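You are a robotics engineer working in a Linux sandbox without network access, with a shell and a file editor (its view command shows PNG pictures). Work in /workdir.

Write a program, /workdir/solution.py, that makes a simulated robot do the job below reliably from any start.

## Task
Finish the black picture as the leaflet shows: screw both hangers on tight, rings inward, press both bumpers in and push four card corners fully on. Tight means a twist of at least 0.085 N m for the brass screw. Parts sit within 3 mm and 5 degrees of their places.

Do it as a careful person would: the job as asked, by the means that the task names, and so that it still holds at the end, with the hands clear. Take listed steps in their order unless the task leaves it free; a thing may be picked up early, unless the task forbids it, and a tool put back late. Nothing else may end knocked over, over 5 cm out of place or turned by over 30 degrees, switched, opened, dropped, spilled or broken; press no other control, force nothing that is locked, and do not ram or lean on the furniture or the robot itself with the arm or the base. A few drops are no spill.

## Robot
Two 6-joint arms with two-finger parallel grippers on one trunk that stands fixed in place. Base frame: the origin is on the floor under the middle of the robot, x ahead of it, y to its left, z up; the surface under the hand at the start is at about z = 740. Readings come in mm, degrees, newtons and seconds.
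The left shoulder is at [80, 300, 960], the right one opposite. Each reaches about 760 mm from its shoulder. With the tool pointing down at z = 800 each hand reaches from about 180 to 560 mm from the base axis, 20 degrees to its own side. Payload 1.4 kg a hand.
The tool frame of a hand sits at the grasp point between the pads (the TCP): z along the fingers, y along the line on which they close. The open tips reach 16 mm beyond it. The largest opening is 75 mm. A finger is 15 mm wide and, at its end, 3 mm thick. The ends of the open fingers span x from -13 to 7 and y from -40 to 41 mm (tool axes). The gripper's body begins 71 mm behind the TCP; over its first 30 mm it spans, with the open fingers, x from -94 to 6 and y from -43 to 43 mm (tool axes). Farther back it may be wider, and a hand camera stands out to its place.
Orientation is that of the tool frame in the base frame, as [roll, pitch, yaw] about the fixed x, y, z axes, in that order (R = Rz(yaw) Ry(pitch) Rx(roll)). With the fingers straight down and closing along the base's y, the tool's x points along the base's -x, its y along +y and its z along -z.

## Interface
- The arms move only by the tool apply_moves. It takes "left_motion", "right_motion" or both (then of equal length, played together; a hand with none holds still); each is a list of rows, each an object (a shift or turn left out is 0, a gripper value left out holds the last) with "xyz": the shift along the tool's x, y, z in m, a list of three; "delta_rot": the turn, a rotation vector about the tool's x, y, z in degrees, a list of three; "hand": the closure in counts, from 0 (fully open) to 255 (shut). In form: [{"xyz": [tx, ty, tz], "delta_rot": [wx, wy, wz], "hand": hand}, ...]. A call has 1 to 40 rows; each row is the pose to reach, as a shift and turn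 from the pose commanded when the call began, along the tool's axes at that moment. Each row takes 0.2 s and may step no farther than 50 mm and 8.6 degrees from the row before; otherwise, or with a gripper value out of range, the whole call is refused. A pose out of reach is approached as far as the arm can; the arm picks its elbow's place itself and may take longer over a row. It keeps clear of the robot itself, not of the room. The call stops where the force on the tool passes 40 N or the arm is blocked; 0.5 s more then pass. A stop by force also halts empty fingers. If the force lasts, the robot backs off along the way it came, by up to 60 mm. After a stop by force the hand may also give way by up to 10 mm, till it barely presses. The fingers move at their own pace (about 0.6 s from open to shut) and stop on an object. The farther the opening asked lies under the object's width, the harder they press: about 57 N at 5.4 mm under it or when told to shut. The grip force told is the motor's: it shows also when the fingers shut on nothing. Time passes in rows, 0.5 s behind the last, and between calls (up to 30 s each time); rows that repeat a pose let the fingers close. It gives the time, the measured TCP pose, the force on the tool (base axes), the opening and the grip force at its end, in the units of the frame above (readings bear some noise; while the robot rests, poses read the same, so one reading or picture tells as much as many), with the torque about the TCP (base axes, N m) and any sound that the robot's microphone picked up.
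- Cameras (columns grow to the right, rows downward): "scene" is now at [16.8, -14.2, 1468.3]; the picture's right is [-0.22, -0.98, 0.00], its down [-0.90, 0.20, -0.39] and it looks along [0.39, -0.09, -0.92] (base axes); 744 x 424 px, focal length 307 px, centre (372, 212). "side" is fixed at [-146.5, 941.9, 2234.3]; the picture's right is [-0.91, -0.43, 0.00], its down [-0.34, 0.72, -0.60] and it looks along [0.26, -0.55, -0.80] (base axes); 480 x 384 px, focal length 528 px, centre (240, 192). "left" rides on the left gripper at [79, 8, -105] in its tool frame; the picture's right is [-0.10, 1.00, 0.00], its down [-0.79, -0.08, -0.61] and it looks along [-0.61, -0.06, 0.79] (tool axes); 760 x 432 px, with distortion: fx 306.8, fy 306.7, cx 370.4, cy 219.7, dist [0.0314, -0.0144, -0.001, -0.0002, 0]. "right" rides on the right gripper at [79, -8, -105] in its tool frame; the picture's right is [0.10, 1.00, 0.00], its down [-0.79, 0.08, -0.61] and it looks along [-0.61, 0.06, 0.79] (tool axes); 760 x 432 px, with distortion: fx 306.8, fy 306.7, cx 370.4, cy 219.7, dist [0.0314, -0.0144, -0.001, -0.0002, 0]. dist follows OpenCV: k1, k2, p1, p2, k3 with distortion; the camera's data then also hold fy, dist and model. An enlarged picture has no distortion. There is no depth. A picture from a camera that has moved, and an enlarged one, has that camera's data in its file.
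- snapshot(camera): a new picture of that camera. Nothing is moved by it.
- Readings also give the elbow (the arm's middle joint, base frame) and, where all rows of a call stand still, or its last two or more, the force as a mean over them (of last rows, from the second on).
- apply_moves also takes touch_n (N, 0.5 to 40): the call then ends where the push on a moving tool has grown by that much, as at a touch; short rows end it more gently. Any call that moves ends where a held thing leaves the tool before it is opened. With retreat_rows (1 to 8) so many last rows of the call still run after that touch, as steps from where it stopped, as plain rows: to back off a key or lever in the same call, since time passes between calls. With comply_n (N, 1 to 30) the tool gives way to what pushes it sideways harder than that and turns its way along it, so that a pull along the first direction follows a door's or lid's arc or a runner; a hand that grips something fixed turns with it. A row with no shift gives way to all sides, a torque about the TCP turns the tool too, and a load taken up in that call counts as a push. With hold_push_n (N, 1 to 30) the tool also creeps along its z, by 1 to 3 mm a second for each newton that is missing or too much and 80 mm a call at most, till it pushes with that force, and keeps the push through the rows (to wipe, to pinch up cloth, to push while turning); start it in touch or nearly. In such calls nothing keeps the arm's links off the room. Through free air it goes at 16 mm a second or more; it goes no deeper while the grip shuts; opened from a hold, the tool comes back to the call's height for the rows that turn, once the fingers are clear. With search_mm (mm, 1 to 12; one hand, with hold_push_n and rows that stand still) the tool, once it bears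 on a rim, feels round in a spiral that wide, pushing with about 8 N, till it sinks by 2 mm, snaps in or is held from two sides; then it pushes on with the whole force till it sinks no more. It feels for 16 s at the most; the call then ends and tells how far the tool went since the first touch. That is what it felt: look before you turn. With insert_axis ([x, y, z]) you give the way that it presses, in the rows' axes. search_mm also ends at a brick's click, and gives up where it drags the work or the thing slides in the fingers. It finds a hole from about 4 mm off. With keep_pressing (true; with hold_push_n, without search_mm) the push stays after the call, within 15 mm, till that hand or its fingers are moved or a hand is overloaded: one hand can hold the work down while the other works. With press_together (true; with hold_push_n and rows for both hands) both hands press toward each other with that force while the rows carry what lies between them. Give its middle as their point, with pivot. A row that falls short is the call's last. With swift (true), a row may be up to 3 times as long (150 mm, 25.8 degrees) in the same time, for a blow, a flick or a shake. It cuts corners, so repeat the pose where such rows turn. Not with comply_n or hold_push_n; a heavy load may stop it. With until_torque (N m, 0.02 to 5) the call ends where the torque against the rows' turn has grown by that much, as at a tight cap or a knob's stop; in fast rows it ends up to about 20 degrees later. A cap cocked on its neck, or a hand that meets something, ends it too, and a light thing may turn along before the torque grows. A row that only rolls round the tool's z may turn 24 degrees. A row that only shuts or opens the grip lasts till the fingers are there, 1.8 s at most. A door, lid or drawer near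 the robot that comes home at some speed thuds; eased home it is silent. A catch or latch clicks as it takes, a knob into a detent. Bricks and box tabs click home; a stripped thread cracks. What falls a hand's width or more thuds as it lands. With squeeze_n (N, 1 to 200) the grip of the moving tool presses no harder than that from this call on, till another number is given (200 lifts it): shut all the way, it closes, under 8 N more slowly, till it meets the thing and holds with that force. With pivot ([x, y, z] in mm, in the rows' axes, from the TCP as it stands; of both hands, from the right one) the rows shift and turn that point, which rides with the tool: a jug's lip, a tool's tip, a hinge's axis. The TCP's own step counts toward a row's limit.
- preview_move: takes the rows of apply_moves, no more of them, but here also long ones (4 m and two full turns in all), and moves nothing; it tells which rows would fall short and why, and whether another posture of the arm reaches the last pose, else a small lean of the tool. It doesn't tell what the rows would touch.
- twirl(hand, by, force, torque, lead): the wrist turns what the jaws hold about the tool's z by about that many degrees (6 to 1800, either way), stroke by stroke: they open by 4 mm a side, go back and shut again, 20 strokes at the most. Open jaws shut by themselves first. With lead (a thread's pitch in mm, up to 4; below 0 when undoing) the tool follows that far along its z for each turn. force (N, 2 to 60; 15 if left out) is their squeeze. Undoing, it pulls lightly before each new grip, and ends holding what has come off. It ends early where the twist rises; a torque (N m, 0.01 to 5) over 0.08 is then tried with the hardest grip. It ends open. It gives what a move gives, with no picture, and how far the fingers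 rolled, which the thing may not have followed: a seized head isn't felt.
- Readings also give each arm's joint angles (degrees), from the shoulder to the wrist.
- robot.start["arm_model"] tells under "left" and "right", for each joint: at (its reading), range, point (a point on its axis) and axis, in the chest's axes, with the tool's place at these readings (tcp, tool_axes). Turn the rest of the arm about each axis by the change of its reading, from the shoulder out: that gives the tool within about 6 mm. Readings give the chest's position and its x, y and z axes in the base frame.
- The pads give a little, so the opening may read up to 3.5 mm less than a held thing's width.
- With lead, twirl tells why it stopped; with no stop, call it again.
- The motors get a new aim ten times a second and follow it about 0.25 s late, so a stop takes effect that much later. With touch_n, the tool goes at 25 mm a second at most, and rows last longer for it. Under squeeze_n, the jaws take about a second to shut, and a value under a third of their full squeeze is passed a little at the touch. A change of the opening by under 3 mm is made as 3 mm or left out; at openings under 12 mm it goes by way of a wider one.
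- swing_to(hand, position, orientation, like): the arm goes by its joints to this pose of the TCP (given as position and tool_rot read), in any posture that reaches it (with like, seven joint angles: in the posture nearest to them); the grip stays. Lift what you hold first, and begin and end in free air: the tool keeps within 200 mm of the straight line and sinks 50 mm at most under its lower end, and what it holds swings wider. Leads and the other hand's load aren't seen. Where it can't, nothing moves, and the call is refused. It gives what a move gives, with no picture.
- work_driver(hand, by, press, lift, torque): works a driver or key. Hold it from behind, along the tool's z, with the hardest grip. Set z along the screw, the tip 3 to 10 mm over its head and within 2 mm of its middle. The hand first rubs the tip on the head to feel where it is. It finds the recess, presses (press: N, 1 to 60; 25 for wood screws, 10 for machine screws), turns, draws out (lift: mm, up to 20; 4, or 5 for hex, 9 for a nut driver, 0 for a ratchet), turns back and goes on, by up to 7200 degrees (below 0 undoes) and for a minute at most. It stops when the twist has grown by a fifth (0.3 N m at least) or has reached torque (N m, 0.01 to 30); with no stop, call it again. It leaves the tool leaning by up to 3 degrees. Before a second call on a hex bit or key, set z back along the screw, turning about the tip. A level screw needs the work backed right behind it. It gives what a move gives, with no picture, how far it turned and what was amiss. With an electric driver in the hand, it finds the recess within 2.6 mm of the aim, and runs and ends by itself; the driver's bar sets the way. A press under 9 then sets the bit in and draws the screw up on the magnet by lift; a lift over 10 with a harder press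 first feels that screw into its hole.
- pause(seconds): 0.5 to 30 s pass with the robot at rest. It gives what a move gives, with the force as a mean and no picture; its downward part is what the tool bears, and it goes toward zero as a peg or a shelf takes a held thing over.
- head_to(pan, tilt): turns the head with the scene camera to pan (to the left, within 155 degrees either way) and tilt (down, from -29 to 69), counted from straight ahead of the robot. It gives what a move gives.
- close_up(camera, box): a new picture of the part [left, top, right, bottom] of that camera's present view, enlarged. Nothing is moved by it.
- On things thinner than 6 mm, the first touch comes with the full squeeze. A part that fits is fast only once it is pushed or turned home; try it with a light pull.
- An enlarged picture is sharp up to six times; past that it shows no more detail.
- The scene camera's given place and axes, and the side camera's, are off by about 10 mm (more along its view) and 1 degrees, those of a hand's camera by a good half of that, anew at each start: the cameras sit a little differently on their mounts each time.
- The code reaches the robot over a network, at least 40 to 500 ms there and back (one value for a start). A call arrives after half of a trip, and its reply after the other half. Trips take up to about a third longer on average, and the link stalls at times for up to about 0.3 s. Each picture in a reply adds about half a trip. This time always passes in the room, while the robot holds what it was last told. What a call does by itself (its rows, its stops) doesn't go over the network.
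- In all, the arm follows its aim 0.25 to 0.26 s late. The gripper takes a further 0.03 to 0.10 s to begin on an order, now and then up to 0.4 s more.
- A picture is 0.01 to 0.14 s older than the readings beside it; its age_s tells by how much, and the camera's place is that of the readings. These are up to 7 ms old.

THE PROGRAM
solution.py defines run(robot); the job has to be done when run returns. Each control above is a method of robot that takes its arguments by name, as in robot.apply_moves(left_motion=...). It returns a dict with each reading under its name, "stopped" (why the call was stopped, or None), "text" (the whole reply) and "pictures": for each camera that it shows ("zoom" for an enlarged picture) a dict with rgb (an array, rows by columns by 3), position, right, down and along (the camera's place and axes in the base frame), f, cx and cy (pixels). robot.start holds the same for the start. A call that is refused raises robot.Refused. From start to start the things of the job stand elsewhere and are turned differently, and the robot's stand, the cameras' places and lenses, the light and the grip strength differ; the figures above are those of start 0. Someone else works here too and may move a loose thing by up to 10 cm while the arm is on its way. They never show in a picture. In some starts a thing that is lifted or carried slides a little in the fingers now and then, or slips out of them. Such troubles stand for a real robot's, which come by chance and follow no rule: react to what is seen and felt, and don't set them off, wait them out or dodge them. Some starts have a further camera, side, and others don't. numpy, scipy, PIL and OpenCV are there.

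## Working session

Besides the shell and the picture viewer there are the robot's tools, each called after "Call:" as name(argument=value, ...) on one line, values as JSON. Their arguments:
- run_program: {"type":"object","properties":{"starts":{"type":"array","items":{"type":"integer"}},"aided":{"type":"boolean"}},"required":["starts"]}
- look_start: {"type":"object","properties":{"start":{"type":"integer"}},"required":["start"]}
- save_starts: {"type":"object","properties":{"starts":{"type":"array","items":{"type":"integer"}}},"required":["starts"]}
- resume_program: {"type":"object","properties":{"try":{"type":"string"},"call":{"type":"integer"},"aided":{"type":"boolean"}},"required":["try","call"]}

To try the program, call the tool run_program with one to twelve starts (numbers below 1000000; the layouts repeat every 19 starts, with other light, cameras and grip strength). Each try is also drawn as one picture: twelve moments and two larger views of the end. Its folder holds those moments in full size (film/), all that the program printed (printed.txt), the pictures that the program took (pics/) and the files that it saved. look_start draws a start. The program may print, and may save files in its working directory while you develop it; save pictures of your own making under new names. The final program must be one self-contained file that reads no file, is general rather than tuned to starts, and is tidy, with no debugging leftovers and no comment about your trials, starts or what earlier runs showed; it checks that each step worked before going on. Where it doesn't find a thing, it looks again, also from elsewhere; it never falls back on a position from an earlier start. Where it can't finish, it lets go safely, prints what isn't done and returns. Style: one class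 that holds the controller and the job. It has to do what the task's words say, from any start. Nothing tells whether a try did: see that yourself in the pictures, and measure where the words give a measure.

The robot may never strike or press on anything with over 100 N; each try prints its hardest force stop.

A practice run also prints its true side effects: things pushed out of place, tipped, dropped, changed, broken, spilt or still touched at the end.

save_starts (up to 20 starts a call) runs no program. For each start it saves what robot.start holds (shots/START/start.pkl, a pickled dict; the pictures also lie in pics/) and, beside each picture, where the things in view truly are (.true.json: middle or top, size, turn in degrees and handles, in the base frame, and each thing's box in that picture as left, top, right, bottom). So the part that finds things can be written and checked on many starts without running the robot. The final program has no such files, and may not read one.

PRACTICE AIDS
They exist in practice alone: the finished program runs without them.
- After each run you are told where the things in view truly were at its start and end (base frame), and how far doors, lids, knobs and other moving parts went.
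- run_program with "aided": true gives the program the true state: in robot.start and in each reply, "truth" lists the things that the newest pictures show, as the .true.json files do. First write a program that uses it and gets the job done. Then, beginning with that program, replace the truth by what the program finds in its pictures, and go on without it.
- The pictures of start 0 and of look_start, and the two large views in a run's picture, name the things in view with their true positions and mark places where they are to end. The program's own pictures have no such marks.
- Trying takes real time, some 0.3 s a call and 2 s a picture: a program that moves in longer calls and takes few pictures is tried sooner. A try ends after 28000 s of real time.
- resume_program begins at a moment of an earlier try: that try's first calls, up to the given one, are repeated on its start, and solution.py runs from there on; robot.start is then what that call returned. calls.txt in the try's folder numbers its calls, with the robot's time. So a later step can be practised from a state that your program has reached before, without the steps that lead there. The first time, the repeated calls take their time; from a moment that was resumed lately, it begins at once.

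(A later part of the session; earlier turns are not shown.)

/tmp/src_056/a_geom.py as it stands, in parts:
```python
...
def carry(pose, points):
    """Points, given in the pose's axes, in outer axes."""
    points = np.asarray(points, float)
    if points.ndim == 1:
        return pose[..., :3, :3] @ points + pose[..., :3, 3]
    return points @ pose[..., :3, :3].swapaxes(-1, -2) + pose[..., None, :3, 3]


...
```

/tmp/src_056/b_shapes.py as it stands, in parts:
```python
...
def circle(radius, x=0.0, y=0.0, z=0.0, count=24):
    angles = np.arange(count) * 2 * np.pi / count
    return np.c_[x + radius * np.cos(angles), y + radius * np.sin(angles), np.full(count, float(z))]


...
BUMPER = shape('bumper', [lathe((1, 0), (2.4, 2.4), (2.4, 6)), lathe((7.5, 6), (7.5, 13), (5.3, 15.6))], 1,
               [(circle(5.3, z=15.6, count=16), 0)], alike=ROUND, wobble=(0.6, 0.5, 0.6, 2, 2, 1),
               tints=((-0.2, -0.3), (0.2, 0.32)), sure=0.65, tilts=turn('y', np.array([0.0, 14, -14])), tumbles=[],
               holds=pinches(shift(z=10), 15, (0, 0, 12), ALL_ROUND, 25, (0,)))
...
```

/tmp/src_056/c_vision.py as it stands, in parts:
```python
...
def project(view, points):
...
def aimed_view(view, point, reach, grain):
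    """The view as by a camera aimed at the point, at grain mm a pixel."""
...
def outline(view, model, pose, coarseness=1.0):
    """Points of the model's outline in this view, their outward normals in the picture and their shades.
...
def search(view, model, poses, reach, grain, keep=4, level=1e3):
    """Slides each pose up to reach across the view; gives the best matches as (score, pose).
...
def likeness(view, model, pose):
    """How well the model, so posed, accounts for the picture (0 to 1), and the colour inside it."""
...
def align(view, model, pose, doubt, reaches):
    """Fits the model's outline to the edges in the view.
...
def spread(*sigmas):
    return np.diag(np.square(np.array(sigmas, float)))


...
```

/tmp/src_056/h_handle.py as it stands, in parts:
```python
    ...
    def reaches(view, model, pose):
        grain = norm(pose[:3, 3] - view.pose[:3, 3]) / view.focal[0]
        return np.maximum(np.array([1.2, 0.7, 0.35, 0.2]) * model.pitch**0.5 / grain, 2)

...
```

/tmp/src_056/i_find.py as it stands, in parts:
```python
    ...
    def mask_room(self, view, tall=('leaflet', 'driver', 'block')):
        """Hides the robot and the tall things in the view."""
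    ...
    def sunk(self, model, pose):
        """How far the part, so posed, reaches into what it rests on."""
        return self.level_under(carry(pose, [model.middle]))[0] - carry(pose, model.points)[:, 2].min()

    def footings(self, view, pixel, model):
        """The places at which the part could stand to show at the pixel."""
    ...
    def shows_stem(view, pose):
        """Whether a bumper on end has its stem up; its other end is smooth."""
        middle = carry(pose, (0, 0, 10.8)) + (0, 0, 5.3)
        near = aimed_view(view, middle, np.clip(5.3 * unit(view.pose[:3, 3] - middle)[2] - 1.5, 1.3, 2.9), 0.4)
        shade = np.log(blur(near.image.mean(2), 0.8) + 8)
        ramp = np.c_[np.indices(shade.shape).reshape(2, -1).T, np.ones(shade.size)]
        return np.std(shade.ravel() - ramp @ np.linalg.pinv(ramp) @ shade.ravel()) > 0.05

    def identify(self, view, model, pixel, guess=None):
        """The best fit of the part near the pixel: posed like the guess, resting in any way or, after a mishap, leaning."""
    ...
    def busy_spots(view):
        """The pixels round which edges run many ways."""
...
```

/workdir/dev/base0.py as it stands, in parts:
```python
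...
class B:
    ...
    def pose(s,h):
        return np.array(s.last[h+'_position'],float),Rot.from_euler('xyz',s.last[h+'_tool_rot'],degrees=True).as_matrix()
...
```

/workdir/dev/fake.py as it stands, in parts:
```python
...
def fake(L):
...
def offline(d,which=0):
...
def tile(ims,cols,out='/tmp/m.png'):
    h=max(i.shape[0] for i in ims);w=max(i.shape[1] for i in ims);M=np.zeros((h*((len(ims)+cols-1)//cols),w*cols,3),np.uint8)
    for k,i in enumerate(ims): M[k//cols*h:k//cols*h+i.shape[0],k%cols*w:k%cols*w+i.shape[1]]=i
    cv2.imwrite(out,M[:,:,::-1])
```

```bash
cd /workdir && cat src/h_handle.py
```

```text
    # ------------------------------------------------------------ measuring

    def mask_parts(self, view, but=None):
        """Hides the known parts in the view, all but one and the plate under it."""
        for part in self.parts:
            poses = [self.tool(arm) @ arm.grip for arm in self.arms if arm.held is part] + [part.pose]
            if part is not but and poses[0] is not None and carry(inverse(view.pose), poses[0][:3, 3])[2] > 70:
                pieces = part.model.pieces[getattr(but, 'hanger', None) is part:]
                hide(view, [carry(poses[0], piece) for piece in pieces], 2 + int(view.focal[0] / 400))
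        return view

    @staticmethod
    def reaches(view, model, pose):
        grain = norm(pose[:3, 3] - view.pose[:3, 3]) / view.focal[0]
        return np.maximum(np.array([1.2, 0.7, 0.35, 0.2]) * model.pitch**0.5 / grain, 2)

    def refit(self, view, model, pose, reach, doubt, turns=(0.0,)):
        """Finds a resting part again within reach of the pose. Gives the fit."""
        middle = carry(pose, model.middle)
        poses = shift(*middle) @ turn('z', np.array(turns)) @ shift(*-middle) @ pose
        starts = [start for _, start in search(view, model, poses, reach, model.pitch / 3, 3, (doubt[0, 0] / doubt[2, 2])**0.5)]
        return max((align(view, model, start, doubt, self.reaches(view, model, pose)) for start in [pose] + starts),
                   key=lambda fit: fit.score * min(1, 0.5 + fit.seen))

    def see_part(self, arm, part, pose, reach, doubt):
        """Looks closely for the part near the pose. Gives the fit."""
        model = part.model
        view = self.mask_parts(self.look_at(arm, carry(pose, model.middle), model.radius + reach), part)
        round_on_end = len(model.alike) > 4 and abs(pose[2, 2]) > 0.95
        fit = self.refit(view, model, pose, reach, doubt, (0.0,) if round_on_end else np.arange(-2, 3) * min(reach, 8))
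        fit.eye = view.pose[:3, 3]
        print('   see', part.name, gap(fit.pose, pose), round(fit.score, 2), round(fit.seen, 2), 'v', view.index)  # DEV
        return fit

    def see_picture(self, arm):
        """The picture's pose as this arm finds it from where it is, as far as its camera shows it."""
        view, fits = self.mask_parts(self.look(arm)), []
        for ring in (np.vstack([np.zeros(3), circle(3, count=5)]), circle(6.5, count=10)):
            fits += [align(view, TAPED_PICTURE, start, spread(2, 2, 0.8, 0.2, 0.2, 0.7), (7, 5, 3, 2))
                     for start in shift(*ring.T) @ self.picture]
            fit = align(view, TAPED_PICTURE, max(fits, key=lambda fit: fit.score).pose, spread(2, 2, 1, 0.3, 0.3, 0.7), (3, 2, 2))
            if fit.score > 0.62:
                break
        print('   picture', gap(fit.pose, self.picture), round(fit.score, 2), round(fit.seen, 2), 'v', view.index)  # DEV
        return fit.pose if fit.score > 0.42 and fit.seen > 0.07 else self.picture

    def holding(self, arm):
        return -4.5 < arm.opening - arm.hold.width < 3

    def see_held(self, arm):
        """Measures how the part sits in the fingers."""
        self.require(self.holding(arm), f'the {arm.held.model.name} is not in the hand')
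        model, grip = arm.held.model, arm.grip
        view = self.look_at(arm, carry(self.tool(arm) @ grip, model.middle), model.radius + 6)
        view.pose = self.camera(arm)
        reaches, doubt = self.reaches(view, model, grip), spread(*model.wobble)
        fit = align(view, model, grip, doubt, np.r_[1.5 * reaches[0], reaches])
        pitches = np.arange(-12.0, 13, 4) if fit.score > 0.7 else np.arange(-48.0, 49, 4)
        skews = np.array([0.0, 12, -12, 24, -24][:5 if fit.score < 0.7 and model is HANGER else 1])
        leans = np.array([0.0, 19, -19, 9, -9][:1 if fit.score > 0.42 or model is CORNER else 3 if model is HANGER else 5])
        slips = turn('x', leans)[:, None, None] @ turn('z', skews)[:, None] @ turn('y', pitches)
        slips = shift(z=10) @ slips.reshape(-1, 4, 4) @ shift(z=-10)
        firm = fit  # DEV
        bar, seen = fit.score + 0.08, max(fit.seen, 0.3)
        for some in (slips[slips[:, 0, 0] > 0.97], slips[slips[:, 0, 0] <= 0.97]):
            for _, start in search(view, model, some @ grip, 9, model.pitch / 3, 3, 1) if len(some) else ():
                slid = align(view, model, start, spread(1.5, 0.7, 1.5, 3, 5, 3), reaches)
                merit = slid.score * min(1, slid.seen / seen) - norm(gap(slid.pose, grip)[3:]) / 400
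                if merit > bar:
                    bar, fit, doubt = merit, slid, spread(3, 3, 3, 10, 15, 10)
        print('   held', gap(fit.pose, grip), round(firm.score, 2), 'SLID' * (fit is not firm), round(fit.score, 2), round(fit.seen, 2), arm.opening, 'v', view.index)  # DEV
        self.require(fit.score > (0.22 if model is BUMPER else 0.3), f'the {model.name} is not seen in the hand')
        arm.grip, _ = merge(grip, 4 * doubt, fit, view.pose[:3, 3], 0.05, 0.04)

    # ------------------------------------------------------------ picking up and putting down

    @staticmethod
    def require(condition, trouble):
        if not condition:
            raise RuntimeError(trouble)

    @staticmethod
    def tool_for(model, pose, grip, near):
        """The tool pose, nearest to the given one, that has a part at this pose in this grip."""
        tools = pose @ (turn('z', np.arange(0, 360, 0.5)) if len(model.alike) > 4 else model.alike) @ inverse(grip)
        return tools[norm(gap(tools, near)[:, 3:]).argmin()]

    def approach(self, arm, tools, opening=None):
        """Travels to one of the tool poses, to the first that leaves ample room."""
        self.require(self.park(self.other(arm)), 'the other arm is in the way')
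        goals = self.joints_for(arm, np.array(tools))
        goals = goals[(self.limit_margin(goals) > 1.5) & (self.clearance(arm, goals, opening) > 1)]
        room = np.minimum(self.clearance(arm, goals, opening, fine=True), 24)
        for joints in goals[np.argsort(4 * np.arange(len(goals)) - room)]:
            if self.travel(arm, joints, opening):
                return
            self.require(not arm.held or self.holding(arm), 'the load has left the hand')
        self.require(False, 'there is no free way')

    def lose(self, part):
        """Forgets where the part is, and gives up the step."""
        part.hint, part.pose = carry(part.pose, part.model.middle), None
        self.let_downs.append(part.hint)
        self.require(False, f'the {part.model.name} is not where it was')

    def widest(self, arm, part, hold, tool):
        """The opening that gives the part as much berth as there is room for at this tool pose."""
        joints = self.joints_for(arm, shift(z=hold.graze) @ tool)[None]
        openings = np.maximum(hold.opening, hold.width + np.array([0, 10, 13]) * (hold.width > 3 and part.model is HANGER))
        room = np.array([self.clearance(arm, joints, opening, (part.name,), fine=True)[0] for opening in openings])
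        return float(openings[room > min(room[0], 3) - 0.5].max())

    def close_in(self, move, part):
        """Takes the open fingers round the part, placing it anew from three views on the way.

        Gives the tool's pose, or None where the part turns out to lie otherwise than the move was planned for.
        """
        arm, hold, tool, model = move.arm, move.hold, move.tools[0], part.model
        self.approach(arm, [tool @ shift(-25, 0, -70), shift(z=45) @ self.backed(tool, 25),
                            self.backed(tool, 45), self.backed(tool, 25)], max(hold.opening, 40))
        view = self.mask_parts(self.look_at(arm, carry(part.pose, model.middle), model.radius + 14), part)
        fit = self.identify(view, model, project(view, carry(part.pose, model.middle)), part.pose)
        print('   first', part.name, gap(fit.pose, part.pose) if fit.score else '', round(fit.score, 2), 'v', view.index)  # DEV
        if fit.score < 0.42:
            self.lose(part)
        part.pose, doubt = merge(fit.pose, spread(6, 6, 2, 1.5, 1.5, 10), fit, view.pose[:3, 3], 0.1)
        for distance, reach in ((12, 4), (0, 2)):
            tool = self.tool_for(model, part.pose, hold.grip, tool)
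            change = gap(tool, move.tools[0]) / (5, 5, 5, 10, 10, 10)
            if distance and norm(change) > 1:
                if self.ease(arm, shift(z=hold.graze) @ tool[None], hold.opening, (part.name,))[0] < 0.6 * move.merit:
                    return None
            self.require(self.limit_margin(self.joints_for(arm, tool)) > 0.7, f'the {model.name} is out of reach')
            opening = self.widest(arm, part, hold, self.backed(tool, distance))
            if not distance and opening < hold.width + 10:
                self.settle(arm, self.backed(tool, 12), (0, 0, 11), 1)
            self.glide(arm, self.backed(tool, 2 * distance + 3), self.backed(tool, distance), stride=8 + distance, opening=opening)
            fit = self.see_part(arm, part, part.pose, reach, spread(4, 4, 2, 1.5, 1.5, 8))
            if distance and fit.score < 0.4:
                self.lose(part)
            if fit.score > 0.35:
                part.pose, doubt = merge(part.pose, doubt + spread(0.2, 0.2, 0.2, 0.1, 0.1, 0.1), fit, fit.eye, 0.1)
        return self.tool_for(model, part.pose, hold.grip, tool)

    def pinch(self, arm, part, hold, tool):
        """Shuts the fingers on the part, with the tool at this pose, and lifts it. A pose that fails is shunned later."""
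        n = self.robot.n  # DEV
        error = self.settle(arm, tool, (0, 0, 11), 0.8, (1, 0.7, 1))
        if error > 2:
            print('   again', round(error, 2))  # DEV
            self.glide(arm, self.backed(tool, 12))
            self.settle(arm, self.backed(tool, 10), (0, 0, 11), 1)
            self.glide(arm, tool, stride=3, learn=0)
            error = self.settle(arm, tool, (0, 0, 11), 0.8, (1, 0.7, 1))
        self.snags.append(tool)
        self.require(error < np.clip(0.25 * hold.width, 2, 2 + self.setbacks), f'the fingers do not get to the {part.model.name}')
        self.set_jaws(arm, 0, hold.squeeze)
        arm.held, arm.hold, arm.source = part, hold, tool
        arm.grip = inverse(self.tool(arm)) @ tool @ hold.grip
        arm.grip = shift(y=-carry(arm.grip @ inverse(hold.grip), (0, 0, 10))[1]) @ arm.grip
        print('   pinch', round(error, 2), self.robot.n - n, 'w', arm.opening, gap(arm.grip, hold.grip))  # DEV
        self.require(self.holding(arm), f'the fingers missed the {part.model.name}')
        self.glide(arm, shift(z=5) @ tool, self.backed(tool, 25))
        self.see_held(arm)
        self.snags.pop()

    def hover(self, move):
        """Carries the part to just over where the move puts it."""
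        arm = move.arm
        tool = self.tool_for(arm.held.model, move.poses[1], arm.grip, move.tools[1])
        self.approach(arm, [self.backed(tool, 25), self.backed(tool, 35), self.backed(move.tools[1], 25)])
        self.see_held(arm)

    def tool_with(self, arm, pose):
        """The tool pose that has the held part at this pose."""
        tool = self.tool_for(arm.held.model, pose, arm.grip, self.tool(arm))
        self.require(self.limit_margin(self.joints_for(arm, tool)) > 0.7, 'the place is out of reach')
        return tool

    def lower(self, arm, goal, depth, rehearsals=(1, 1 / 2, 1 / 3)):
        """Rehearses the way to just over the goal (picture axes), then aims the held part that much under it.

        Gives where the part and the camera have got to, in the picture's axes.
        """
        point = arm.grip[:3, 3]
        for height, learn in [(3.2, learn) for learn in rehearsals] + [(-depth, 0)]:
            tool = self.tool_with(arm, self.see_picture(arm) @ goal)
            self.require(self.swoop(arm, tool, point, height, learn), 'something is in the way')
            print('   swoop', gap(self.tool(arm) @ arm.grip, tool @ arm.grip)[:3], '#', self.robot.n)  # DEV
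        return self.locate(arm)

    def locate(self, arm):
        """Where the held part and the camera are, in the picture's axes."""
        self.see_held(arm)
        return (inverse(self.see_picture(arm)) @ self.tool(arm) @ np.array([arm.grip, self.camera(arm)]))[:, :3, 3]

    def rub(self, arm, steps, radius):
        """Slides the held part's tip by the steps (picture axes) and round the last, pressing lightly so that a hole catches it.

        Gives where the part has got to, in the picture's axes.
        """
        steps = np.vstack([steps, steps[-1] + circle(radius, count=8)[np.arange(9 * (radius > 0)) % 8, :2], steps[-1]])
        arm.weight = -1.0
        ran = self.glide(arm, *shift(*self.picture[:3, :2] @ steps.T) @ self.tool(arm), stride=1.2, learn=0)
        arm.weight = 0.0
        self.require(ran, 'something is in the way')
        return self.locate(arm)[0]

    def tug(self, arm, place):
        """Lifts the held part a little from its place (picture axes). Tells whether it stays fast on the picture."""
        tool = self.tool(arm)
        picture = shift(*(tool @ arm.grip)[:3, 3] - carry(self.picture, place)) @ self.picture
        self.glide(arm, shift(z=6) @ tool, stride=2.2, learn=0)
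        self.see_held(arm)
        view, hinge = self.mask_parts(self.look(arm)), shift(y=-np.sign(place[1]) * PICTURE_HALF[1])
        tipped = picture @ hinge @ turn('x', np.sign(place[1]) * np.arange(0, 2, 0.6)) @ inverse(hinge)
        fit = max((align(view, TAPED_PICTURE, start, spread(2, 2, 2, 1, 1, 1), (8, 6, 4, 3, 2, 2)) for start in tipped),
                  key=lambda fit: fit.score)
        rise = (inverse(fit.pose if fit.score > 0.42 else picture) @ self.tool(arm) @ arm.grip)[2, 3] - place[2]
        print('   tug', round(rise, 2), round(fit.score, 2), 'read', round((self.tool(arm) - tool)[2, 3], 2))  # DEV
        fast = rise < (1 if fit.score > 0.42 else 3)
        if fast:
            self.glide(arm, tool, stride=2.2, learn=0)
        return fast

    def gauge(self, arm, goal, rehearsals):
        """Sets the held part on the picture's back, which tells how far along its line of sight it is held."""
        for rehearsals in (rehearsals, (), ()):
            place, eye = self.lower(arm, goal, 2.2, rehearsals)
            print('   gauge', place - goal[:3, 3])  # DEV
            step = self.picture[:3, :3] @ (eye - place) * np.clip(place[2], -2, 2) / (place - eye)[2]
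            arm.grip = inverse(self.tool(arm)) @ shift(*step) @ self.tool(arm) @ arm.grip
            if -1.1 < place[2] < 2.2:
                return

    def set_down(self, move):
        """Leaves the held part on the picture's back, to be taken up anew."""
        arm, pose = move.arm, move.poses[1]
        self.hover(move)
        tool = self.tool_for(arm.held.model, pose, arm.grip, move.tools[1])
        if self.ease(arm, tool[None], arm.opening, (arm.held.name,))[0] < 0:
            tool = move.tools[1]
        heights = [carry(place, arm.held.model.points)[:, 2].min() for place in (pose, tool @ arm.grip)]
        tool = shift(z=heights[0] - heights[1]) @ tool
        self.glide(arm, shift(z=5) @ tool, shift(z=2.5) @ tool)
        self.touch_down(arm, heights[0] - 0.5)
        self.let_go(arm, move.rest)

    def touch_down(self, arm, level):
        """Lowers the held part till it bears on the level, since the least fall may tip it over."""
        for _ in range(3):
            height = carry(self.tool(arm) @ arm.grip, arm.held.model.points)[:, 2].min() - level
            if height < 0.2:
                return
            self.nudge(arm, (0, 0, -min(height, 3) - 0.9))

    def let_go(self, arm, pose):
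        """Opens the fingers and draws them back. The part is then taken to have the pose."""
        part, tool = arm.held, self.tool(arm)
        arm.held, arm.weight, part.pose, part.hint = None, 0.0, pose, tool[:3, 3]
        self.set_jaws(arm, arm.hold.opening)
        self.glide(arm, self.backed(tool, 28), stride=16)

    def bring(self, part, goals, costs=(0,)):
        """Takes the part in a hold that serves one of the goals (picture axes), if need be by way of the picture's back."""
        part.relays = 0
        for _ in range(7):
            move = self.choose_move(part, self.picture @ np.array(goals), costs)
            arm = move.arm
            print('move', part.name, arm.name, move.hold.width, move.hold.pitch, round(move.merit, 2), 'relay' * (move.rest is not None), '#', self.robot.n, self.robot.clock)  # DEV
            tool = self.close_in(move, part)
            if tool is None:
                continue
            self.pinch(arm, part, move.hold, tool)
            if move.rest is None:
                return move
            self.set_down(move)
            part.relays += 1
        self.require(False, f'the {part.model.name} does not come to lie as needed')

    def choose_move(self, part, goals, costs):
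        """The next move for the part. Where there is none, a loose twin takes its place.

        Failing that, it is looked for anew and, if found at the same place, pushed into the open.
        """
        for twin in [part] + [twin for twin in self.parts if twin.model is part.model and twin is not part]:
            if twin.pose is not None and (twin is part or not self.sits(twin, 25, 45) and not self.hangs(twin)):
                part.pose, twin.pose, part.hint, twin.hint = twin.pose, part.pose, twin.hint, part.hint
                sunk = self.sunk(part.model, part.pose)
                for rise in (np.clip(sunk, 0, 2) * (sunk < 3), 1.2):
                    part.pose = shift(z=rise) @ part.pose
                    move = self.next_move(part, goals, costs)
                    if move.merit > 0 and sum(norm((snag - move.tools[0])[:3, 3]) < 25 for snag in self.snags) < 3:
                        return move
                part.pose = shift(z=-1.2) @ part.pose
        self.require(part.pose is not None, f'no {part.model.name} is found')
        if self.let_down_at(carry(part.pose, part.model.middle)) % 2:
            self.push_out(part)
        self.lose(part)

    def best_tool(self, tools, costs, ignore=()):
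        """The arm and the index of the way, a row of tool poses, that suits shut fingers best."""
        eases = [self.ease(arm, tools.reshape(-1, 4, 4), 0, ignore).reshape(tools.shape[:2]).min(1) for arm in self.arms]
        side, index = np.unravel_index(np.argmax(np.array(eases) * (1 - costs)), np.shape(eases))
        self.require(eases[side][index] > 0, 'the fingers cannot get there')
        return self.arms[side], index

    def push_out(self, part):
        """Pushes the part with the shut fingertips to where it can be taken."""
        model, tip, points = part.model, np.array([0, 0, 15.0]), carry(part.pose, part.model.points)
        foot = np.r_[carry(part.pose, model.middle)[:2], points[:, 2].min()]
        steps = np.vstack([circle(reach, count=12) for reach in (25, 50, 80)]) @ self.boards[0][:3, :3].T * (1, 1, 0)
        lines = foot + (0, 0, 4) + np.linspace(0 * steps, steps, 9)
        room = self.elbow_room(lines, foot[2], (part.name,))
        ahead = carry(inverse(self.picture), lines)[..., 0]
        gain = np.max([self.hold_ease(arm, part, shift(*steps.T) @ part.pose, model.holds[::5])[0].max(1) for arm in self.arms], 0)
        gain = np.clip(gain, 0.1, 0.5) * np.clip(room[-1], 8, 45) / (norm(steps) + 60) * (1 - 0.3 * self.random.random(len(steps)))
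        gain *= (room > np.minimum(room[0], 0.7 * model.radius) - 1).all(0) & (ahead[-1] > np.minimum(-165, ahead[0] - 4))
        gain *= self.level_under(lines[-1]) > foot[2] - 20
        way, bearing, lean, spin, lift = (grid.ravel() for grid in np.meshgrid(
            np.argsort(-gain)[:6], np.arange(0.0, 360, 30), (8.0, 20, 28, 40, 55), np.arange(0.0, 360, 30),
            (2.5, min(0.45 * np.ptp(points[:, 2]), 6.5))))
        stances, course = turn('z', bearing) @ turn('y', lean) @ turn('z', spin) @ DOWN @ shift(*-tip), unit(steps[way])
        edgewise, _, slant = np.einsum('ni,nij->jn', course, stances[:, :3, :3])
        behind = ((foot - points) @ course.T).max(0) + 5 + 4 * np.abs(edgewise) + 12 * np.maximum(-slant, 0)
        lowest = carry(stances, np.vstack([FINGER_END, FINGER_END * (1, -1, 1)]))[..., 2].min(1)
        tools = shift(*(foot - behind[:, None] * course).T) @ shift(z=lift - lowest) @ stances
        ways = np.stack([shift(z=10) @ tools @ shift(z=-25), tools, shift(*(steps[way] + 4 * course).T) @ tools], 1)
        worth = gain[way] * (1 - lean / 150) * (1 - 0.6 * np.abs(edgewise)) * (1 - lift / 20)
        arm, index = self.best_tool(ways, 1 - worth, (part.name,))
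        print('shove', part.name, arm.name, steps[way[index]], lean[index], lift[index], edgewise[index].round(2), '#', self.robot.n, self.robot.clock)  # DEV
        self.approach(arm, ways[index, :1], 0)
        fit = self.see_part(arm, part, part.pose, 6, ON_LEVEL)
        above, start, end = shift(*(fit.pose - part.pose)[:2, 3] * (fit.score > 0.4)) @ ways[index]
        self.glide(arm, above, start, stride=8)
        self.settle(arm, start, tip, 1.2, (1, 1, 1))
        self.glide(arm, end, stride=3, learn=0)
        self.glide(arm, shift(*-4 * course[index]) @ end, shift(*-4 * course[index]) @ shift(z=10) @ end @ shift(z=-25))
        part.pose = shift(*steps[way[index]]) @ part.pose
```

```bash
cd /workdir && cat src/g_plan.py && grep -n "def hand_spheres" -A22 src/a_geom.py && sed -n 1,200p dev/hook.py | cut -c1-220
```

```text
    # ------------------------------------------------------------ choosing a hold

    def ease(self, arm, tools, opening, ignore=()):
        """How well the arm can take each tool pose: below 0 not at all, from about 1 on with room to spare."""
        joints = self.joints_for(arm, tools)
        least = np.minimum(self.limit_margin(joints) - 2, (joints[:, 2] - BENT_ELBOW) * 0.6) / 12
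        valid = least > -0.15
        least[valid] = np.minimum(least[valid], self.clearance(arm, joints[valid], opening, ignore, fine=True) / 10)
        strain = 0.08 * (joints[:, 4] / 70)**2 + 0.04 * (joints[:, 5] / 120)**2 + 0.15 * (1 + tools[:, 2, 2])
        strain += 0.15 * (1 + tools[:, 2, :3] @ arm.mount[:3, 2])**2
        return np.minimum(least, 1 + 0.1 * np.clip(least, 0, 2.5) - strain)

    @staticmethod
    def backed(tools, distance):
        """The tool poses drawn back from the work, upward and along the fingers."""
        way = unit((0, 0, 1) - 0.6 * tools[..., :3, 2])
        way = unit(way - (way * tools[..., :3, 1]).sum(-1, keepdims=True) * tools[..., :3, 1])
        return shift(*np.moveaxis(way * distance, -1, 0)) @ tools

    def hold_ease(self, arm, part, poses, holds, alike=None):
        """For each pose of the part and each hold, the best ease and its tool pose."""
        grips, openings, worth, graze = (np.array([getattr(hold, key) for hold in holds])
                                         for key in ('grip', 'opening', 'worth', 'graze'))
        poses = np.reshape(poses, (-1, 1, 1, 4, 4))
        tools = poses @ (part.model.alike if alike is None else alike) @ inverse(grips)[:, None]
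        ease = np.full(tools.shape[:3], -1.0)
        for opening in np.unique(openings):
            some = (openings[:, None] == opening) & (tools[..., 2, 2] < -0.2)
            ease[some] = self.ease(arm, (shift(z=graze)[:, None] @ tools)[some], opening, (part.name,))
            some &= ease > 0
            ease[some] = np.minimum(ease[some], self.ease(arm, self.backed(tools[some], 25), opening, (part.name,)))
        if part.model is CORNER and abs(poses[0, 0, 0, 2, 3] - PICTURE_Z + PICTURE_THICKNESS / 2) < 3:
            run_ups = (poses @ shift(z=CORNER_RUN_UP) @ inverse(poses) @ tools)[ease > 0]
            ease[ease > 0] = np.minimum(ease[ease > 0], (self.limit_margin(self.joints_for(arm, run_ups)) - 2) / 8)
        if part.model is not DRIVER:
            ease *= np.interp(tools[..., 2, :3] @ arm.mount[:3, 2], (-0.3, 0), (1, 0.4))
        for snag in self.snags:
            ease *= 1 - 0.6 * np.exp(-np.square((tools - snag) / (0.6, 0.6, 0.6, 15)).sum((-2, -1)))
        return ease.max(2) * worth, np.take_along_axis(tools, ease.argmax(2)[..., None, None, None], 2)[:, :, 0]

    def best_moves(self, part, anchors, costs, poses, holds=None):
        """For each of the poses, the best way to carry the part between it and one of the anchor poses."""
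        moves, holds = [Record(merit=-1.0)] * len(poses), holds or part.model.holds
        for arm in self.arms:
            ease, anchor_tools = self.hold_ease(arm, part, anchors, holds)
            ease = np.minimum(ease, 1.3) * (1 - np.reshape(costs, (-1, 1)))
            usable = np.flatnonzero(ease.max(0) > 0.01)
            if len(usable) == 0:
                continue
            far_ease, tools = self.hold_ease(arm, part, poses, [holds[k] for k in usable])
            merit = np.minimum(ease.max(0)[usable], far_ease) * 0.8 + (ease.max(0)[usable] + far_ease) * 0.1
            merit[far_ease < 0.01] = -1
            merit *= 1 - min(0.5, 0.2 * self.setbacks) * self.random.random(merit.shape)
            for index, best in enumerate(merit.argmax(1)):
                if merit[index, best] > max(0, moves[index].merit):
                    anchor = ease[:, usable[best]].argmax()
                    moves[index] = Record(merit=merit[index, best], arm=arm, hold=holds[usable[best]],
                                          poses=(anchors[anchor], poses[index]),
                                          tools=(anchor_tools[anchor, usable[best]], tools[index, best]))
        return moves

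    def free_places(self, part, rest):
        """Poses in which the part could wait on the picture's back, so resting."""
        model, yaws = part.model, np.arange(0.0, 360, 20)
        reach = PICTURE_HALF - max(20, 0.62 * model.radius)
        spots = [(-1, 0), (-0.4, 0), (0.3, 0), (-0.5, 1), (-0.5, -1), (-1, 1), (-1, -1), (1, 1), (1, -1)]
        if len(model.alike) > 4:
            spots, yaws = spots[1:5], yaws[::2] if abs(rest[2, 2]) < 0.99 else yaws[:1]
        poses = np.vstack([self.picture @ shift(*reach * spot) @ turn('z', yaws) @ rest for spot in spots])
        body = carry(poses, ((model.few[:, None] + model.few) / 2).reshape(-1, 3))
        room = [self.box_distance(box, body).min(1) for box in self.obstacles((part.name, *self.boxes))]
        return poses[np.min(room, 0) > 9] if room else poses

    def set_downs(self, part, places, tilts):
        """Moves that leave the part at one of the places, let go with one of the tilts; each with the place's index."""
        model = part.model
        for tilt, height in itertools.product(tilts, (0, 4) if model is HANGER else (0,)):
            drops = places @ shift(*model.middle) @ tilt @ shift(*-model.middle)
            drops = shift(z=PICTURE_Z + height - carry(drops, model.points)[..., 2].min(1)) @ drops
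            topples = model is HANGER and places[0, 2, 2] > 0.99 and (height or tilt[2, 2] < 0.99)
            grace = 0.2 if topples else 1 if np.allclose(tilt, UPRIGHT) and not height else 0.8
            for index, move in enumerate(self.best_moves(part, [part.pose], [0], drops)):
                if move.merit > 0:
                    move.rest, move.grace = places[index], grace
                    yield index, move

    def next_move(self, part, goals, costs):
        """The move that takes the part to one of the goal poses or, where no hold serves both, toward it."""
        firm = [hold for hold in part.model.holds if hold.width > 3
                and (part.model is CORNER or (goals[0] @ inverse(hold.grip) @ self.arms[0].mount)[2, 2] < -0.17)]
        direct = self.best_moves(part, goals, costs, [part.pose], firm)[0]
        if direct.merit > 0:
            direct.poses, direct.tools, direct.rest = direct.poses[::-1], direct.tools[::-1], None
        if direct.merit > (0.45 if part.relays < 2 else 0):
            return direct
        choices, merit = [(direct.merit + min(direct.merit, 0.3), direct)], operator.itemgetter(0)
        waits = [places for places in (self.free_places(part, rest) for rest in part.model.waits) if len(places)]
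        for places in waits:
            onward = np.array([move.merit for move in self.best_moves(part, goals, costs, places, firm)])
            best = np.argsort(-onward)[:min(30, (onward > 0).sum())]
            choices += [(min(move.merit, onward[best[index]]) * move.grace, move)
                        for index, move in (self.set_downs(part, places[best], part.model.tilts) if len(best) else ())]
        if part.pose[2, 3] > PICTURE_Z - 10:
            waits = [places for places in waits if places[0, 2, :3] @ part.pose[2, :3] < 0.9 or max(choices, key=merit)[0] <= 0]
        for tilts, enough, worth in ((part.model.tilts, 0.3, 0.25), (part.model.tumbles, 0.01, 0.1)):
            for places in waits if max(choices, key=merit)[0] < enough else ():
                nearest = np.argsort(norm(carry(inverse(self.picture) @ places, part.model.middle) - (-50, 0, 0)))[:18]
                choices += [(worth * move.merit * move.grace, move) for _, move in self.set_downs(part, places[nearest], tilts)]
        return max(choices, key=merit)[1]

174:def hand_spheres(side, opening):
175-    """Spheres in tool axes that cover the fingers, the gripper and its camera."""
176-    finger = np.vstack([beads((4.5, 1.5, 13.5), (-5.5, 1.5, 13.5), 3, 2.2), beads((3.5, 2, 7), (-10, 2, 7), 3, 3.2),
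177-                        beads((2.5, 2.5, -1), (-16, 2.5, -1), 3, 4.5), beads((1, 3.5, -12), (-24, 3.5, -12), 3, 6.5),
178-                        beads((-2, 6, -28), (-36, 6, -28), 3, 10), beads((-5, 10, -52), (-55, 10, -52), 3, 16)])
179-    finger[:, 1] += opening / 2
180-    body = [beads((x, -32, -86), (x, 32, -86), 3, 21) for x in (-8, -44, -80)]
181-    camera = (83, 8 * side, -110)
182-    return np.vstack([finger, finger * (1, -1, 1, 1), *body, beads((-44, 0, -115), (-44, 0, -175), 3, 38),
183-                      beads((10, 0, -130), camera, 3, 13), beads(camera, camera, 1, 26)])
184-
185-


import sys, time, pickle, traceback
np.set_printoptions(precision=2, suppress=True, linewidth=220)
class Spy:
    def __init__(s, robot):
        s._r = robot; s.start = robot.start; s.Refused = robot.Refused; s.n = 0; s.truth = {}; s.clock = robot.start.get('clock', 0); s.things = robot.start.get('truth', [])
    def __getattr__(s, name):
        f = getattr(s._r, name)
        def g(**k):
            r = f(**k); s.n += 1; s.clock = r.get('clock', s.clock)
            if r.get('truth'): s.things = r['truth']
            if name not in ('snapshot', 'close_up'):
                for l in r['text'].split('\n'):
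                    if 'stops so far' not in l and not l.startswith(('left_', 'right_', 'clock', 'chest', 'head', 'left joints', 'right joints')): print(f'   >> #{s.n}', l[:260])
            return r
        return g
VIEWS = []
_look = PictureFitter.look
def look(self, arm=None, points=None):
    v = _look(self, arm, points); v.index = len(VIEWS)
    VIEWS.append(dict(call=self.robot.n, arm=arm and arm.name, pose=v.pose.copy(), tool=self.tool(arm) if arm else None, opening=arm and arm.opening, by=sys._getframe(1).f_code.co_name, fits=[]))
    return v
PictureFitter.look = look
MOVES = []
_send = PictureFitter.send
def send(self, arm, aims, *a, **k):
    j0, a0 = arm.joints, arm.aim; r = _send(self, arm, aims, *a, **k)
    MOVES.append(dict(call=self.robot.n, side=arm.side, j0=j0, a0=a0, aims=aims, j1=arm.joints, raw=self.reply.get(arm.name + '_joint angles'), by=sys._getframe(2).f_code.co_name)); return r
PictureFitter.send = send
def state(job):
    return {k: v for k, v in job.__dict__.items() if k not in ('robot', 'reply')}
def checkpoint(job, tag=''):
    pickle.dump(state(job), open(f'state_{job.robot.n}.pkl', 'wb')); print(f'== checkpoint {tag} call {job.robot.n} t={job.robot.clock}')
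def tell(job, *names):
    for t in job.robot.things:
        if any(n in t['name'] for n in names): print('   truth', t['name'], t['centre'], t.get('yaw'), t.get('tilt'), t.get('now', ''), t.get('axis', ''))
def run(robot):
    out = sys.stdout; sys.stdout = open('out.txt', 'w', buffering=1); t0 = time.time()
    spy = Spy(robot)
    try: experiment(spy)
    except Exception: traceback.print_exc(file=sys.stdout); print('EXC', file=out)
    print('wall', time.time() - t0, 'cpu', time.process_time(), 'views', len(VIEWS))
    pickle.dump(VIEWS, open('views.pkl', 'wb')); pickle.dump(MOVES, open('moves.pkl', 'wb'))
def draw(view, items, name=None, scale=1, crop=False):
    im=cv2.resize(np.clip(view.image,0,255).astype(np.uint8),None,fx=scale,fy=scale,interpolation=cv2.INTER_CUBIC)
    for model,pose in items:
        pts,n,_=outline(view,model,pose)
        for u in (project(view,carry(pose,pts))+.5)*scale-.5:
            if abs(u).max()<1e4: cv2.circle(im,(int(u[0]*16),int(u[1]*16)),12,(255,0,255),-1,cv2.LINE_AA,4)
    if name: cv2.imwrite(name,im[:,:,::-1])
    return im
_align = align
def align(view, model, *a, **k):
    f = _align(view, model, *a, **k)
    if getattr(view, 'index', 1e9) < len(VIEWS): VIEWS[view.index]['fits'].append((model.name, inverse(view.pose) @ f.pose, f.score))
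    return f
def resume(robot, path, call=None):
    job = PictureFitter.__new__(PictureFitter); job.robot = robot
    job.__dict__.update(pickle.load(open('/workdir/runs/' + path, 'rb')))
    M = {m.name: m for m in globals().values() if isinstance(m, Record) and hasattr(m, 'pieces')}
    for p in job.parts + [job.driver]:
        if hasattr(p, 'model'): p.model = M[p.model.name]
    for a in job.arms: a.__dict__.setdefault('weight', 0)
    job.__dict__.setdefault('random',np.random.default_rng(0))
    robot.n = call or int(path.split('_')[-1][:-4])
    job.take_in(robot.pause(seconds=0.5))
    return job
def report(job,arm):
    print(arm.name,'faults',arm.faults,'stiction',arm.stiction)
    for s in arm.sightings: print('   ',s.joints,gap(job.tool(arm,s.joints,None,s.slack)@job.camera(arm)@s.seen,s.place))
    if arm.finger_sighting: print('   fingers',gap(job.camera(arm)@arm.finger_sighting.seen,np.eye(4)))
KINDS={'corner protector':CORNER,'strap hanger':HANGER,'brass screw':SCREW,'wall bumper':BUMPER}
FRAMES=[(350,-66),(500,-66),(550,-66),(550,34),(500,-116),(550,-66),(350,-116),(500,-16),(450,-166),(500,-66),(400,-16),(400,-66),(400,-66),(400,-166),(450,-16),(500,-116),(400,-16),(400,34),(350,-66)]
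def true_parts(job,layout,things=None):
    import glob,json
    G=job.picture@inverse(shift(*FRAMES[layout],824));job.gauge=G
    T=things or {(t['name'],tuple(t['centre'])):t for f in glob.glob(f'/workdir/shots/{layout}/pics/*.true.json') for t in json.load(open(f))['things']}.values()
    job.parts=[]
    for t in sorted(T,key=lambda t:(t['name'],t['centre'])):
        if t['name'] in KINDS:
            m=KINDS[t['name']];R=turn('z',t['yaw'])@turn('y',0 if m is CORNER else t['tilt'])
            p=shift(*t['centre'])@R@shift(*{'corner':(0,0,-3.5),'hanger':(-10,0,-11.3),'screw':(0,0,-8),'bumper':(0,0,-7.8)}[m.name])
            job.parts.append(Record(name=f'{m.name} {sum(q.model is m for q in job.parts)}',model=m,pose=G@p,done=False,setbacks=0,relays=0))
    return {p.name:p for p in job.parts}
def truth(job,*names):
    F=(inverse(job.gauge)@job.picture)[:3,3]
    for t in job.robot.things:
        if any(n in t['name'] for n in names) and norm(t['centre'][:2]-F[:2])<190: print('   TRUTH',t['name'][-12:],t['centre']-F,t.get('yaw'),t.get('tilt'),t.get('now',''),t.get('axis',''),t['pivot']-F if 'pivot' in t e
NAMES={v.name:k for k,v in KINDS.items()}
MID={'corner':(0,0,3.5),'hanger':(10,0,11.3),'screw':(0,0,8),'bumper':(0,0,7.8)}
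def frame_of(job):
    t=[t for t in job.robot.things if 'black picture' in t['name']]
    if t: job.F=shift(*t[0]['centre'][:2],824)@turn('z',(t[0]['yaw']+45)%90-45)
    return getattr(job,'F',None)
def true_offset(job,part):
    if not job.robot.things: return
    F=frame_of(job);goal=carry(part.seat,MID[part.model.name]);T=[t for t in job.robot.things if t['name']==NAMES[part.model.name]]
    if T and F is not None:
        t=min(T,key=lambda t:norm(carry(inverse(F),t['centre'])-goal));print('      TRUE',carry(inverse(F),t['centre'])-goal,'yaw',t['yaw'],'tilt',t['tilt']);return 1
def truth(job,*names):
    F=frame_of(job)
    for t in job.robot.things:
        if F is not None and any(n in t['name'] for n in names) and norm(t['centre'][:2]-F[:2,3])<190: print('      TRUTH',t['name'][-12:],carry(inverse(F),t.get('pivot',t['centre'])),t.get('yaw'),t.get('tilt'),t.get('no
def where(job,arm,T,pt,tag=''):
    print('  ',tag,'err',gap(job.tool(arm)@shift(*pt),T@shift(*pt)),'F',arm.force,'w',arm.opening,'#',job.robot.n)
```

```bash
cd /workdir && cat > dev/t_177.py <<'E'
exec(open('dev/fake.py').read())
job,get=offline('056_start177',46)
P=np.array([202.0,-462,748]);ims=[]
for i in (10,12,106):
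    v=get(i);px=project(v,P)
    print([p[:3,3].round() for p in job.footings(v,px,BUMPER)])
    fit=job.identify(v,BUMPER,px)
    f=align(v,BUMPER,fit.pose,spread(2,2,.3,2,2,6),job.reaches(v,BUMPER,fit.pose))
    print(i,round(fit.score,2),f.score,f.seen,job.sunk(BUMPER,fit.pose),fit.pose[:3,2].round(2),fit.pose[:3,3].round(1),v.pose[:3,3].round(),v.focal)
    n=aimed_view(v,carry(fit.pose,BUMPER.middle),20,0.1);im=n.image.astype(np.uint8).copy()
    for q in project(n,carry(fit.pose,outline(n,BUMPER,fit.pose)[0])): cv2.circle(im,tuple(np.rint(q).astype(int).tolist()),1,(255,0,255),-1)
    ims.append(im)
tile(ims,3)
E
python3 dev/t_177.py
```

```text
[array([ 202., -463.,  740.]), array([ 200., -456.,  751.])]
10 0.54 0.534161510225704 1.0 0.20499514678817832 [-0.69  0.    0.73] [ 199.9 -456.   740.6] [  20.   -7. 1475.] [1623.6 1623.6]
[array([ 202., -463.,  740.]), array([ 200., -456.,  751.])]
12 0.55 0.5498571436284518 1.0 0.20896556981870162 [-0.69  0.    0.73] [ 199.9 -456.1  740.6] [  20.   -7. 1475.] [1569.8 1569.8]
[array([ 202., -462.,  740.]), array([ 202., -461.,  751.])]
106 0.39 0.4357121024617872 1.0 0.006832827560174337 [-0.68  0.    0.73] [ 200.7 -457.1  740.7] [ 200. -430. 1028.] [570.8 570.8]
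```

View /tmp/m.png

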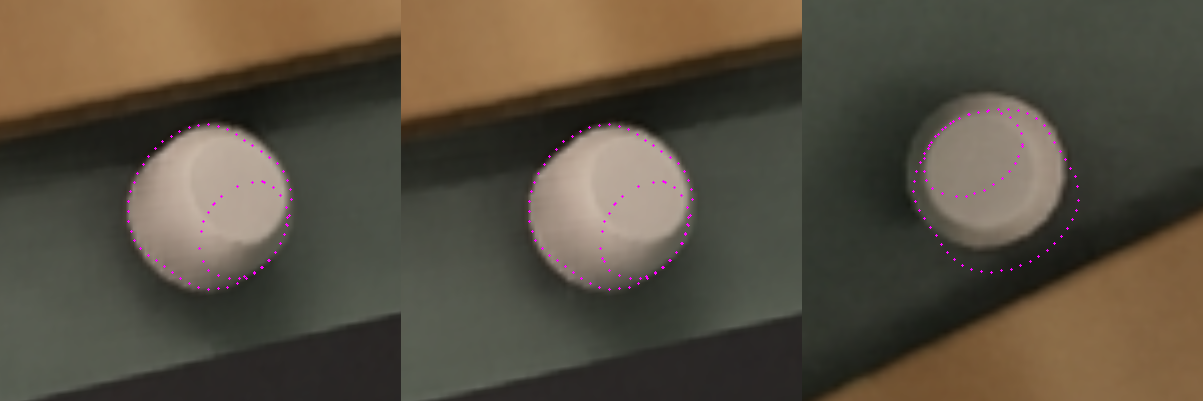

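```bash
cd /workdir && cat > dev/t_177.py <<'E'
exec(open('dev/fake.py').read())
job,get=offline('056_start177',46)
P=np.array([202.0,-462,748]);ims=[]
for i in (10,12,106):
    v=get(i);px=project(v,P)
    for place in job.footings(v,px,BUMPER):
        poses=(place@BUMPER.rests[0])[None]
        for rough,start in search(v,BUMPER,poses,0.8*BUMPER.radius,0.5,2,7):
            f=align(v,BUMPER,start,spread(2,2,.3,2,2,6),job.reaches(v,BUMPER,start))
            print(i,place[:3,3].round(),round(rough,2),f.pose[:3,3].round(1),round(f.score,2),likeness(v,BUMPER,f.pose),job.shows_stem(v,f.pose),job.sunk(BUMPER,f.pose))
print(np.arange(0.0, 360 / len(BUMPER.alike),20), BUMPER.radius)
E
python3 dev/t_177.py
```

```text
10 [ 202. -463.  740.] 0.25 [ 195.8 -454.2  739.9] 0.25 (np.float64(0.43460953140160935), array([171.72, 154.42, 140.53], dtype=float32)) True 0.147151155143888
10 [ 202. -463.  740.] 0.09 [ 209.3 -462.1  740. ] 0.15 (np.float64(0.07535676391097265), array([149.75, 109.71,  68.26], dtype=float32)) False 10.928939748573953
10 [ 200. -456.  751.] 0.27 [ 193.1 -447.1  750.8] 0.28 (np.float64(0.4685582522289454), array([169.39, 152.19, 139.05], dtype=float32)) True -10.800632605012652
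10 [ 200. -456.  751.] 0.09 [ 206.5 -455.3  751. ] 0.15 (np.float64(0.07645680982516245), array([149.69, 109.78,  68.27], dtype=float32)) False -0.021293759536661128
12 [ 202. -463.  740.] 0.25 [ 195.8 -453.8  739.8] 0.23 (np.float64(0.43589475432518415), array([169.51, 152.64, 138.81], dtype=float32)) True 0.15424900208370218
12 [ 202. -463.  740.] 0.09 [ 209.5 -459.8  740. ] 0.14 (np.float64(0.07627777813209013), array([152.17, 112.7 ,  71.19], dtype=float32)) False 10.95631363595976
12 [ 200. -456.  751.] 0.27 [ 193.  -447.3  750.8] 0.25 (np.float64(0.49193808301565983), array([169.02, 152.35, 138.13], dtype=float32)) True -10.799707946817875
12 [ 200. -456.  751.] 0.09 [ 206.6 -455.6  751. ] 0.15 (np.float64(0.08634580948104024), array([149.29, 108.96,  67.57], dtype=float32)) False -0.025847118072874764
106 [ 202. -462.  740.] 0.14 [ 212.1 -459.1  740. ] 0.15 (np.float64(0.14172665576769067), array([134.64, 103.41,  68.61], dtype=float32)) False 10.952429414023868
106 [ 202. -462.  740.] 0.13 [ 195.4 -457.8  740. ] 0.19 (np.float64(0.3358559461201127), array([138.92, 128.37, 113.68], dtype=float32)) True 0.01172012948450174
106 [ 202. -461.  751.] 0.17 [ 195.6 -456.3  750.9] 0.22 (np.float64(0.36873494259759104), array([137.44, 127.8 , 112.54], dtype=float32)) True -10.94032554039029
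106 [ 202. -461.  751.] 0.14 [ 212.2 -457.4  751. ] 0.15 (np.float64(0.1292444673455834), array([134.52, 103.39,  68.65], dtype=float32)) False 0.0008713208305834996
[0.] 9.430270409696638
```

```bash
cd /workdir && cat > dev/t_177.py <<'E'
exec(open('dev/fake.py').read())
job,get=offline('056_start177',46)
for a in job.arms: a.joints=a.rest.copy()
for p in job.parts: p.pose=None
P=np.array([194.0,-455,748]);ims=[]
for i in (10,12,100):
    v=job.mask_room(get(i));px=project(v,P)
    B=job.busy_spots(v)
    print(i,px.round(),B.tolist(),job.identify(v,BUMPER,px).score)
    im=v.image.astype(np.uint8).copy();im[v.hidden>0,2]=200
    for q in B: cv2.circle(im,tuple(q.astype(int).tolist()),4,(255,0,255),1)
    ims.append(im)
tile(ims,2)
E
python3 dev/t_177.py; grep -n "SHELF" src/a_geom.py
```

```text
10 [141. 277.] [[20.0, 180.0], [170.0, 11.0], [293.0, 234.0], [664.0, 224.0], [724.0, 162.0], [42.0, 0.0], [351.0, 193.0]] 0.0
12 [422. 257.] [[280.0, 179.0], [265.0, 142.0], [303.0, 162.0], [123.0, 32.0], [153.0, 0.0], [570.0, 217.0], [451.0, 0.0], [436.0, 27.0], [625.0, 177.0]] 0.0
100 [132. 237.] [[607.0, 112.0], [573.0, 101.0], [278.0, 196.0], [536.0, 231.0], [404.0, 184.0]] 0.0
101:SHELF = (shift(20, 0, -850), np.array([195.0, 440, 22]))
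```

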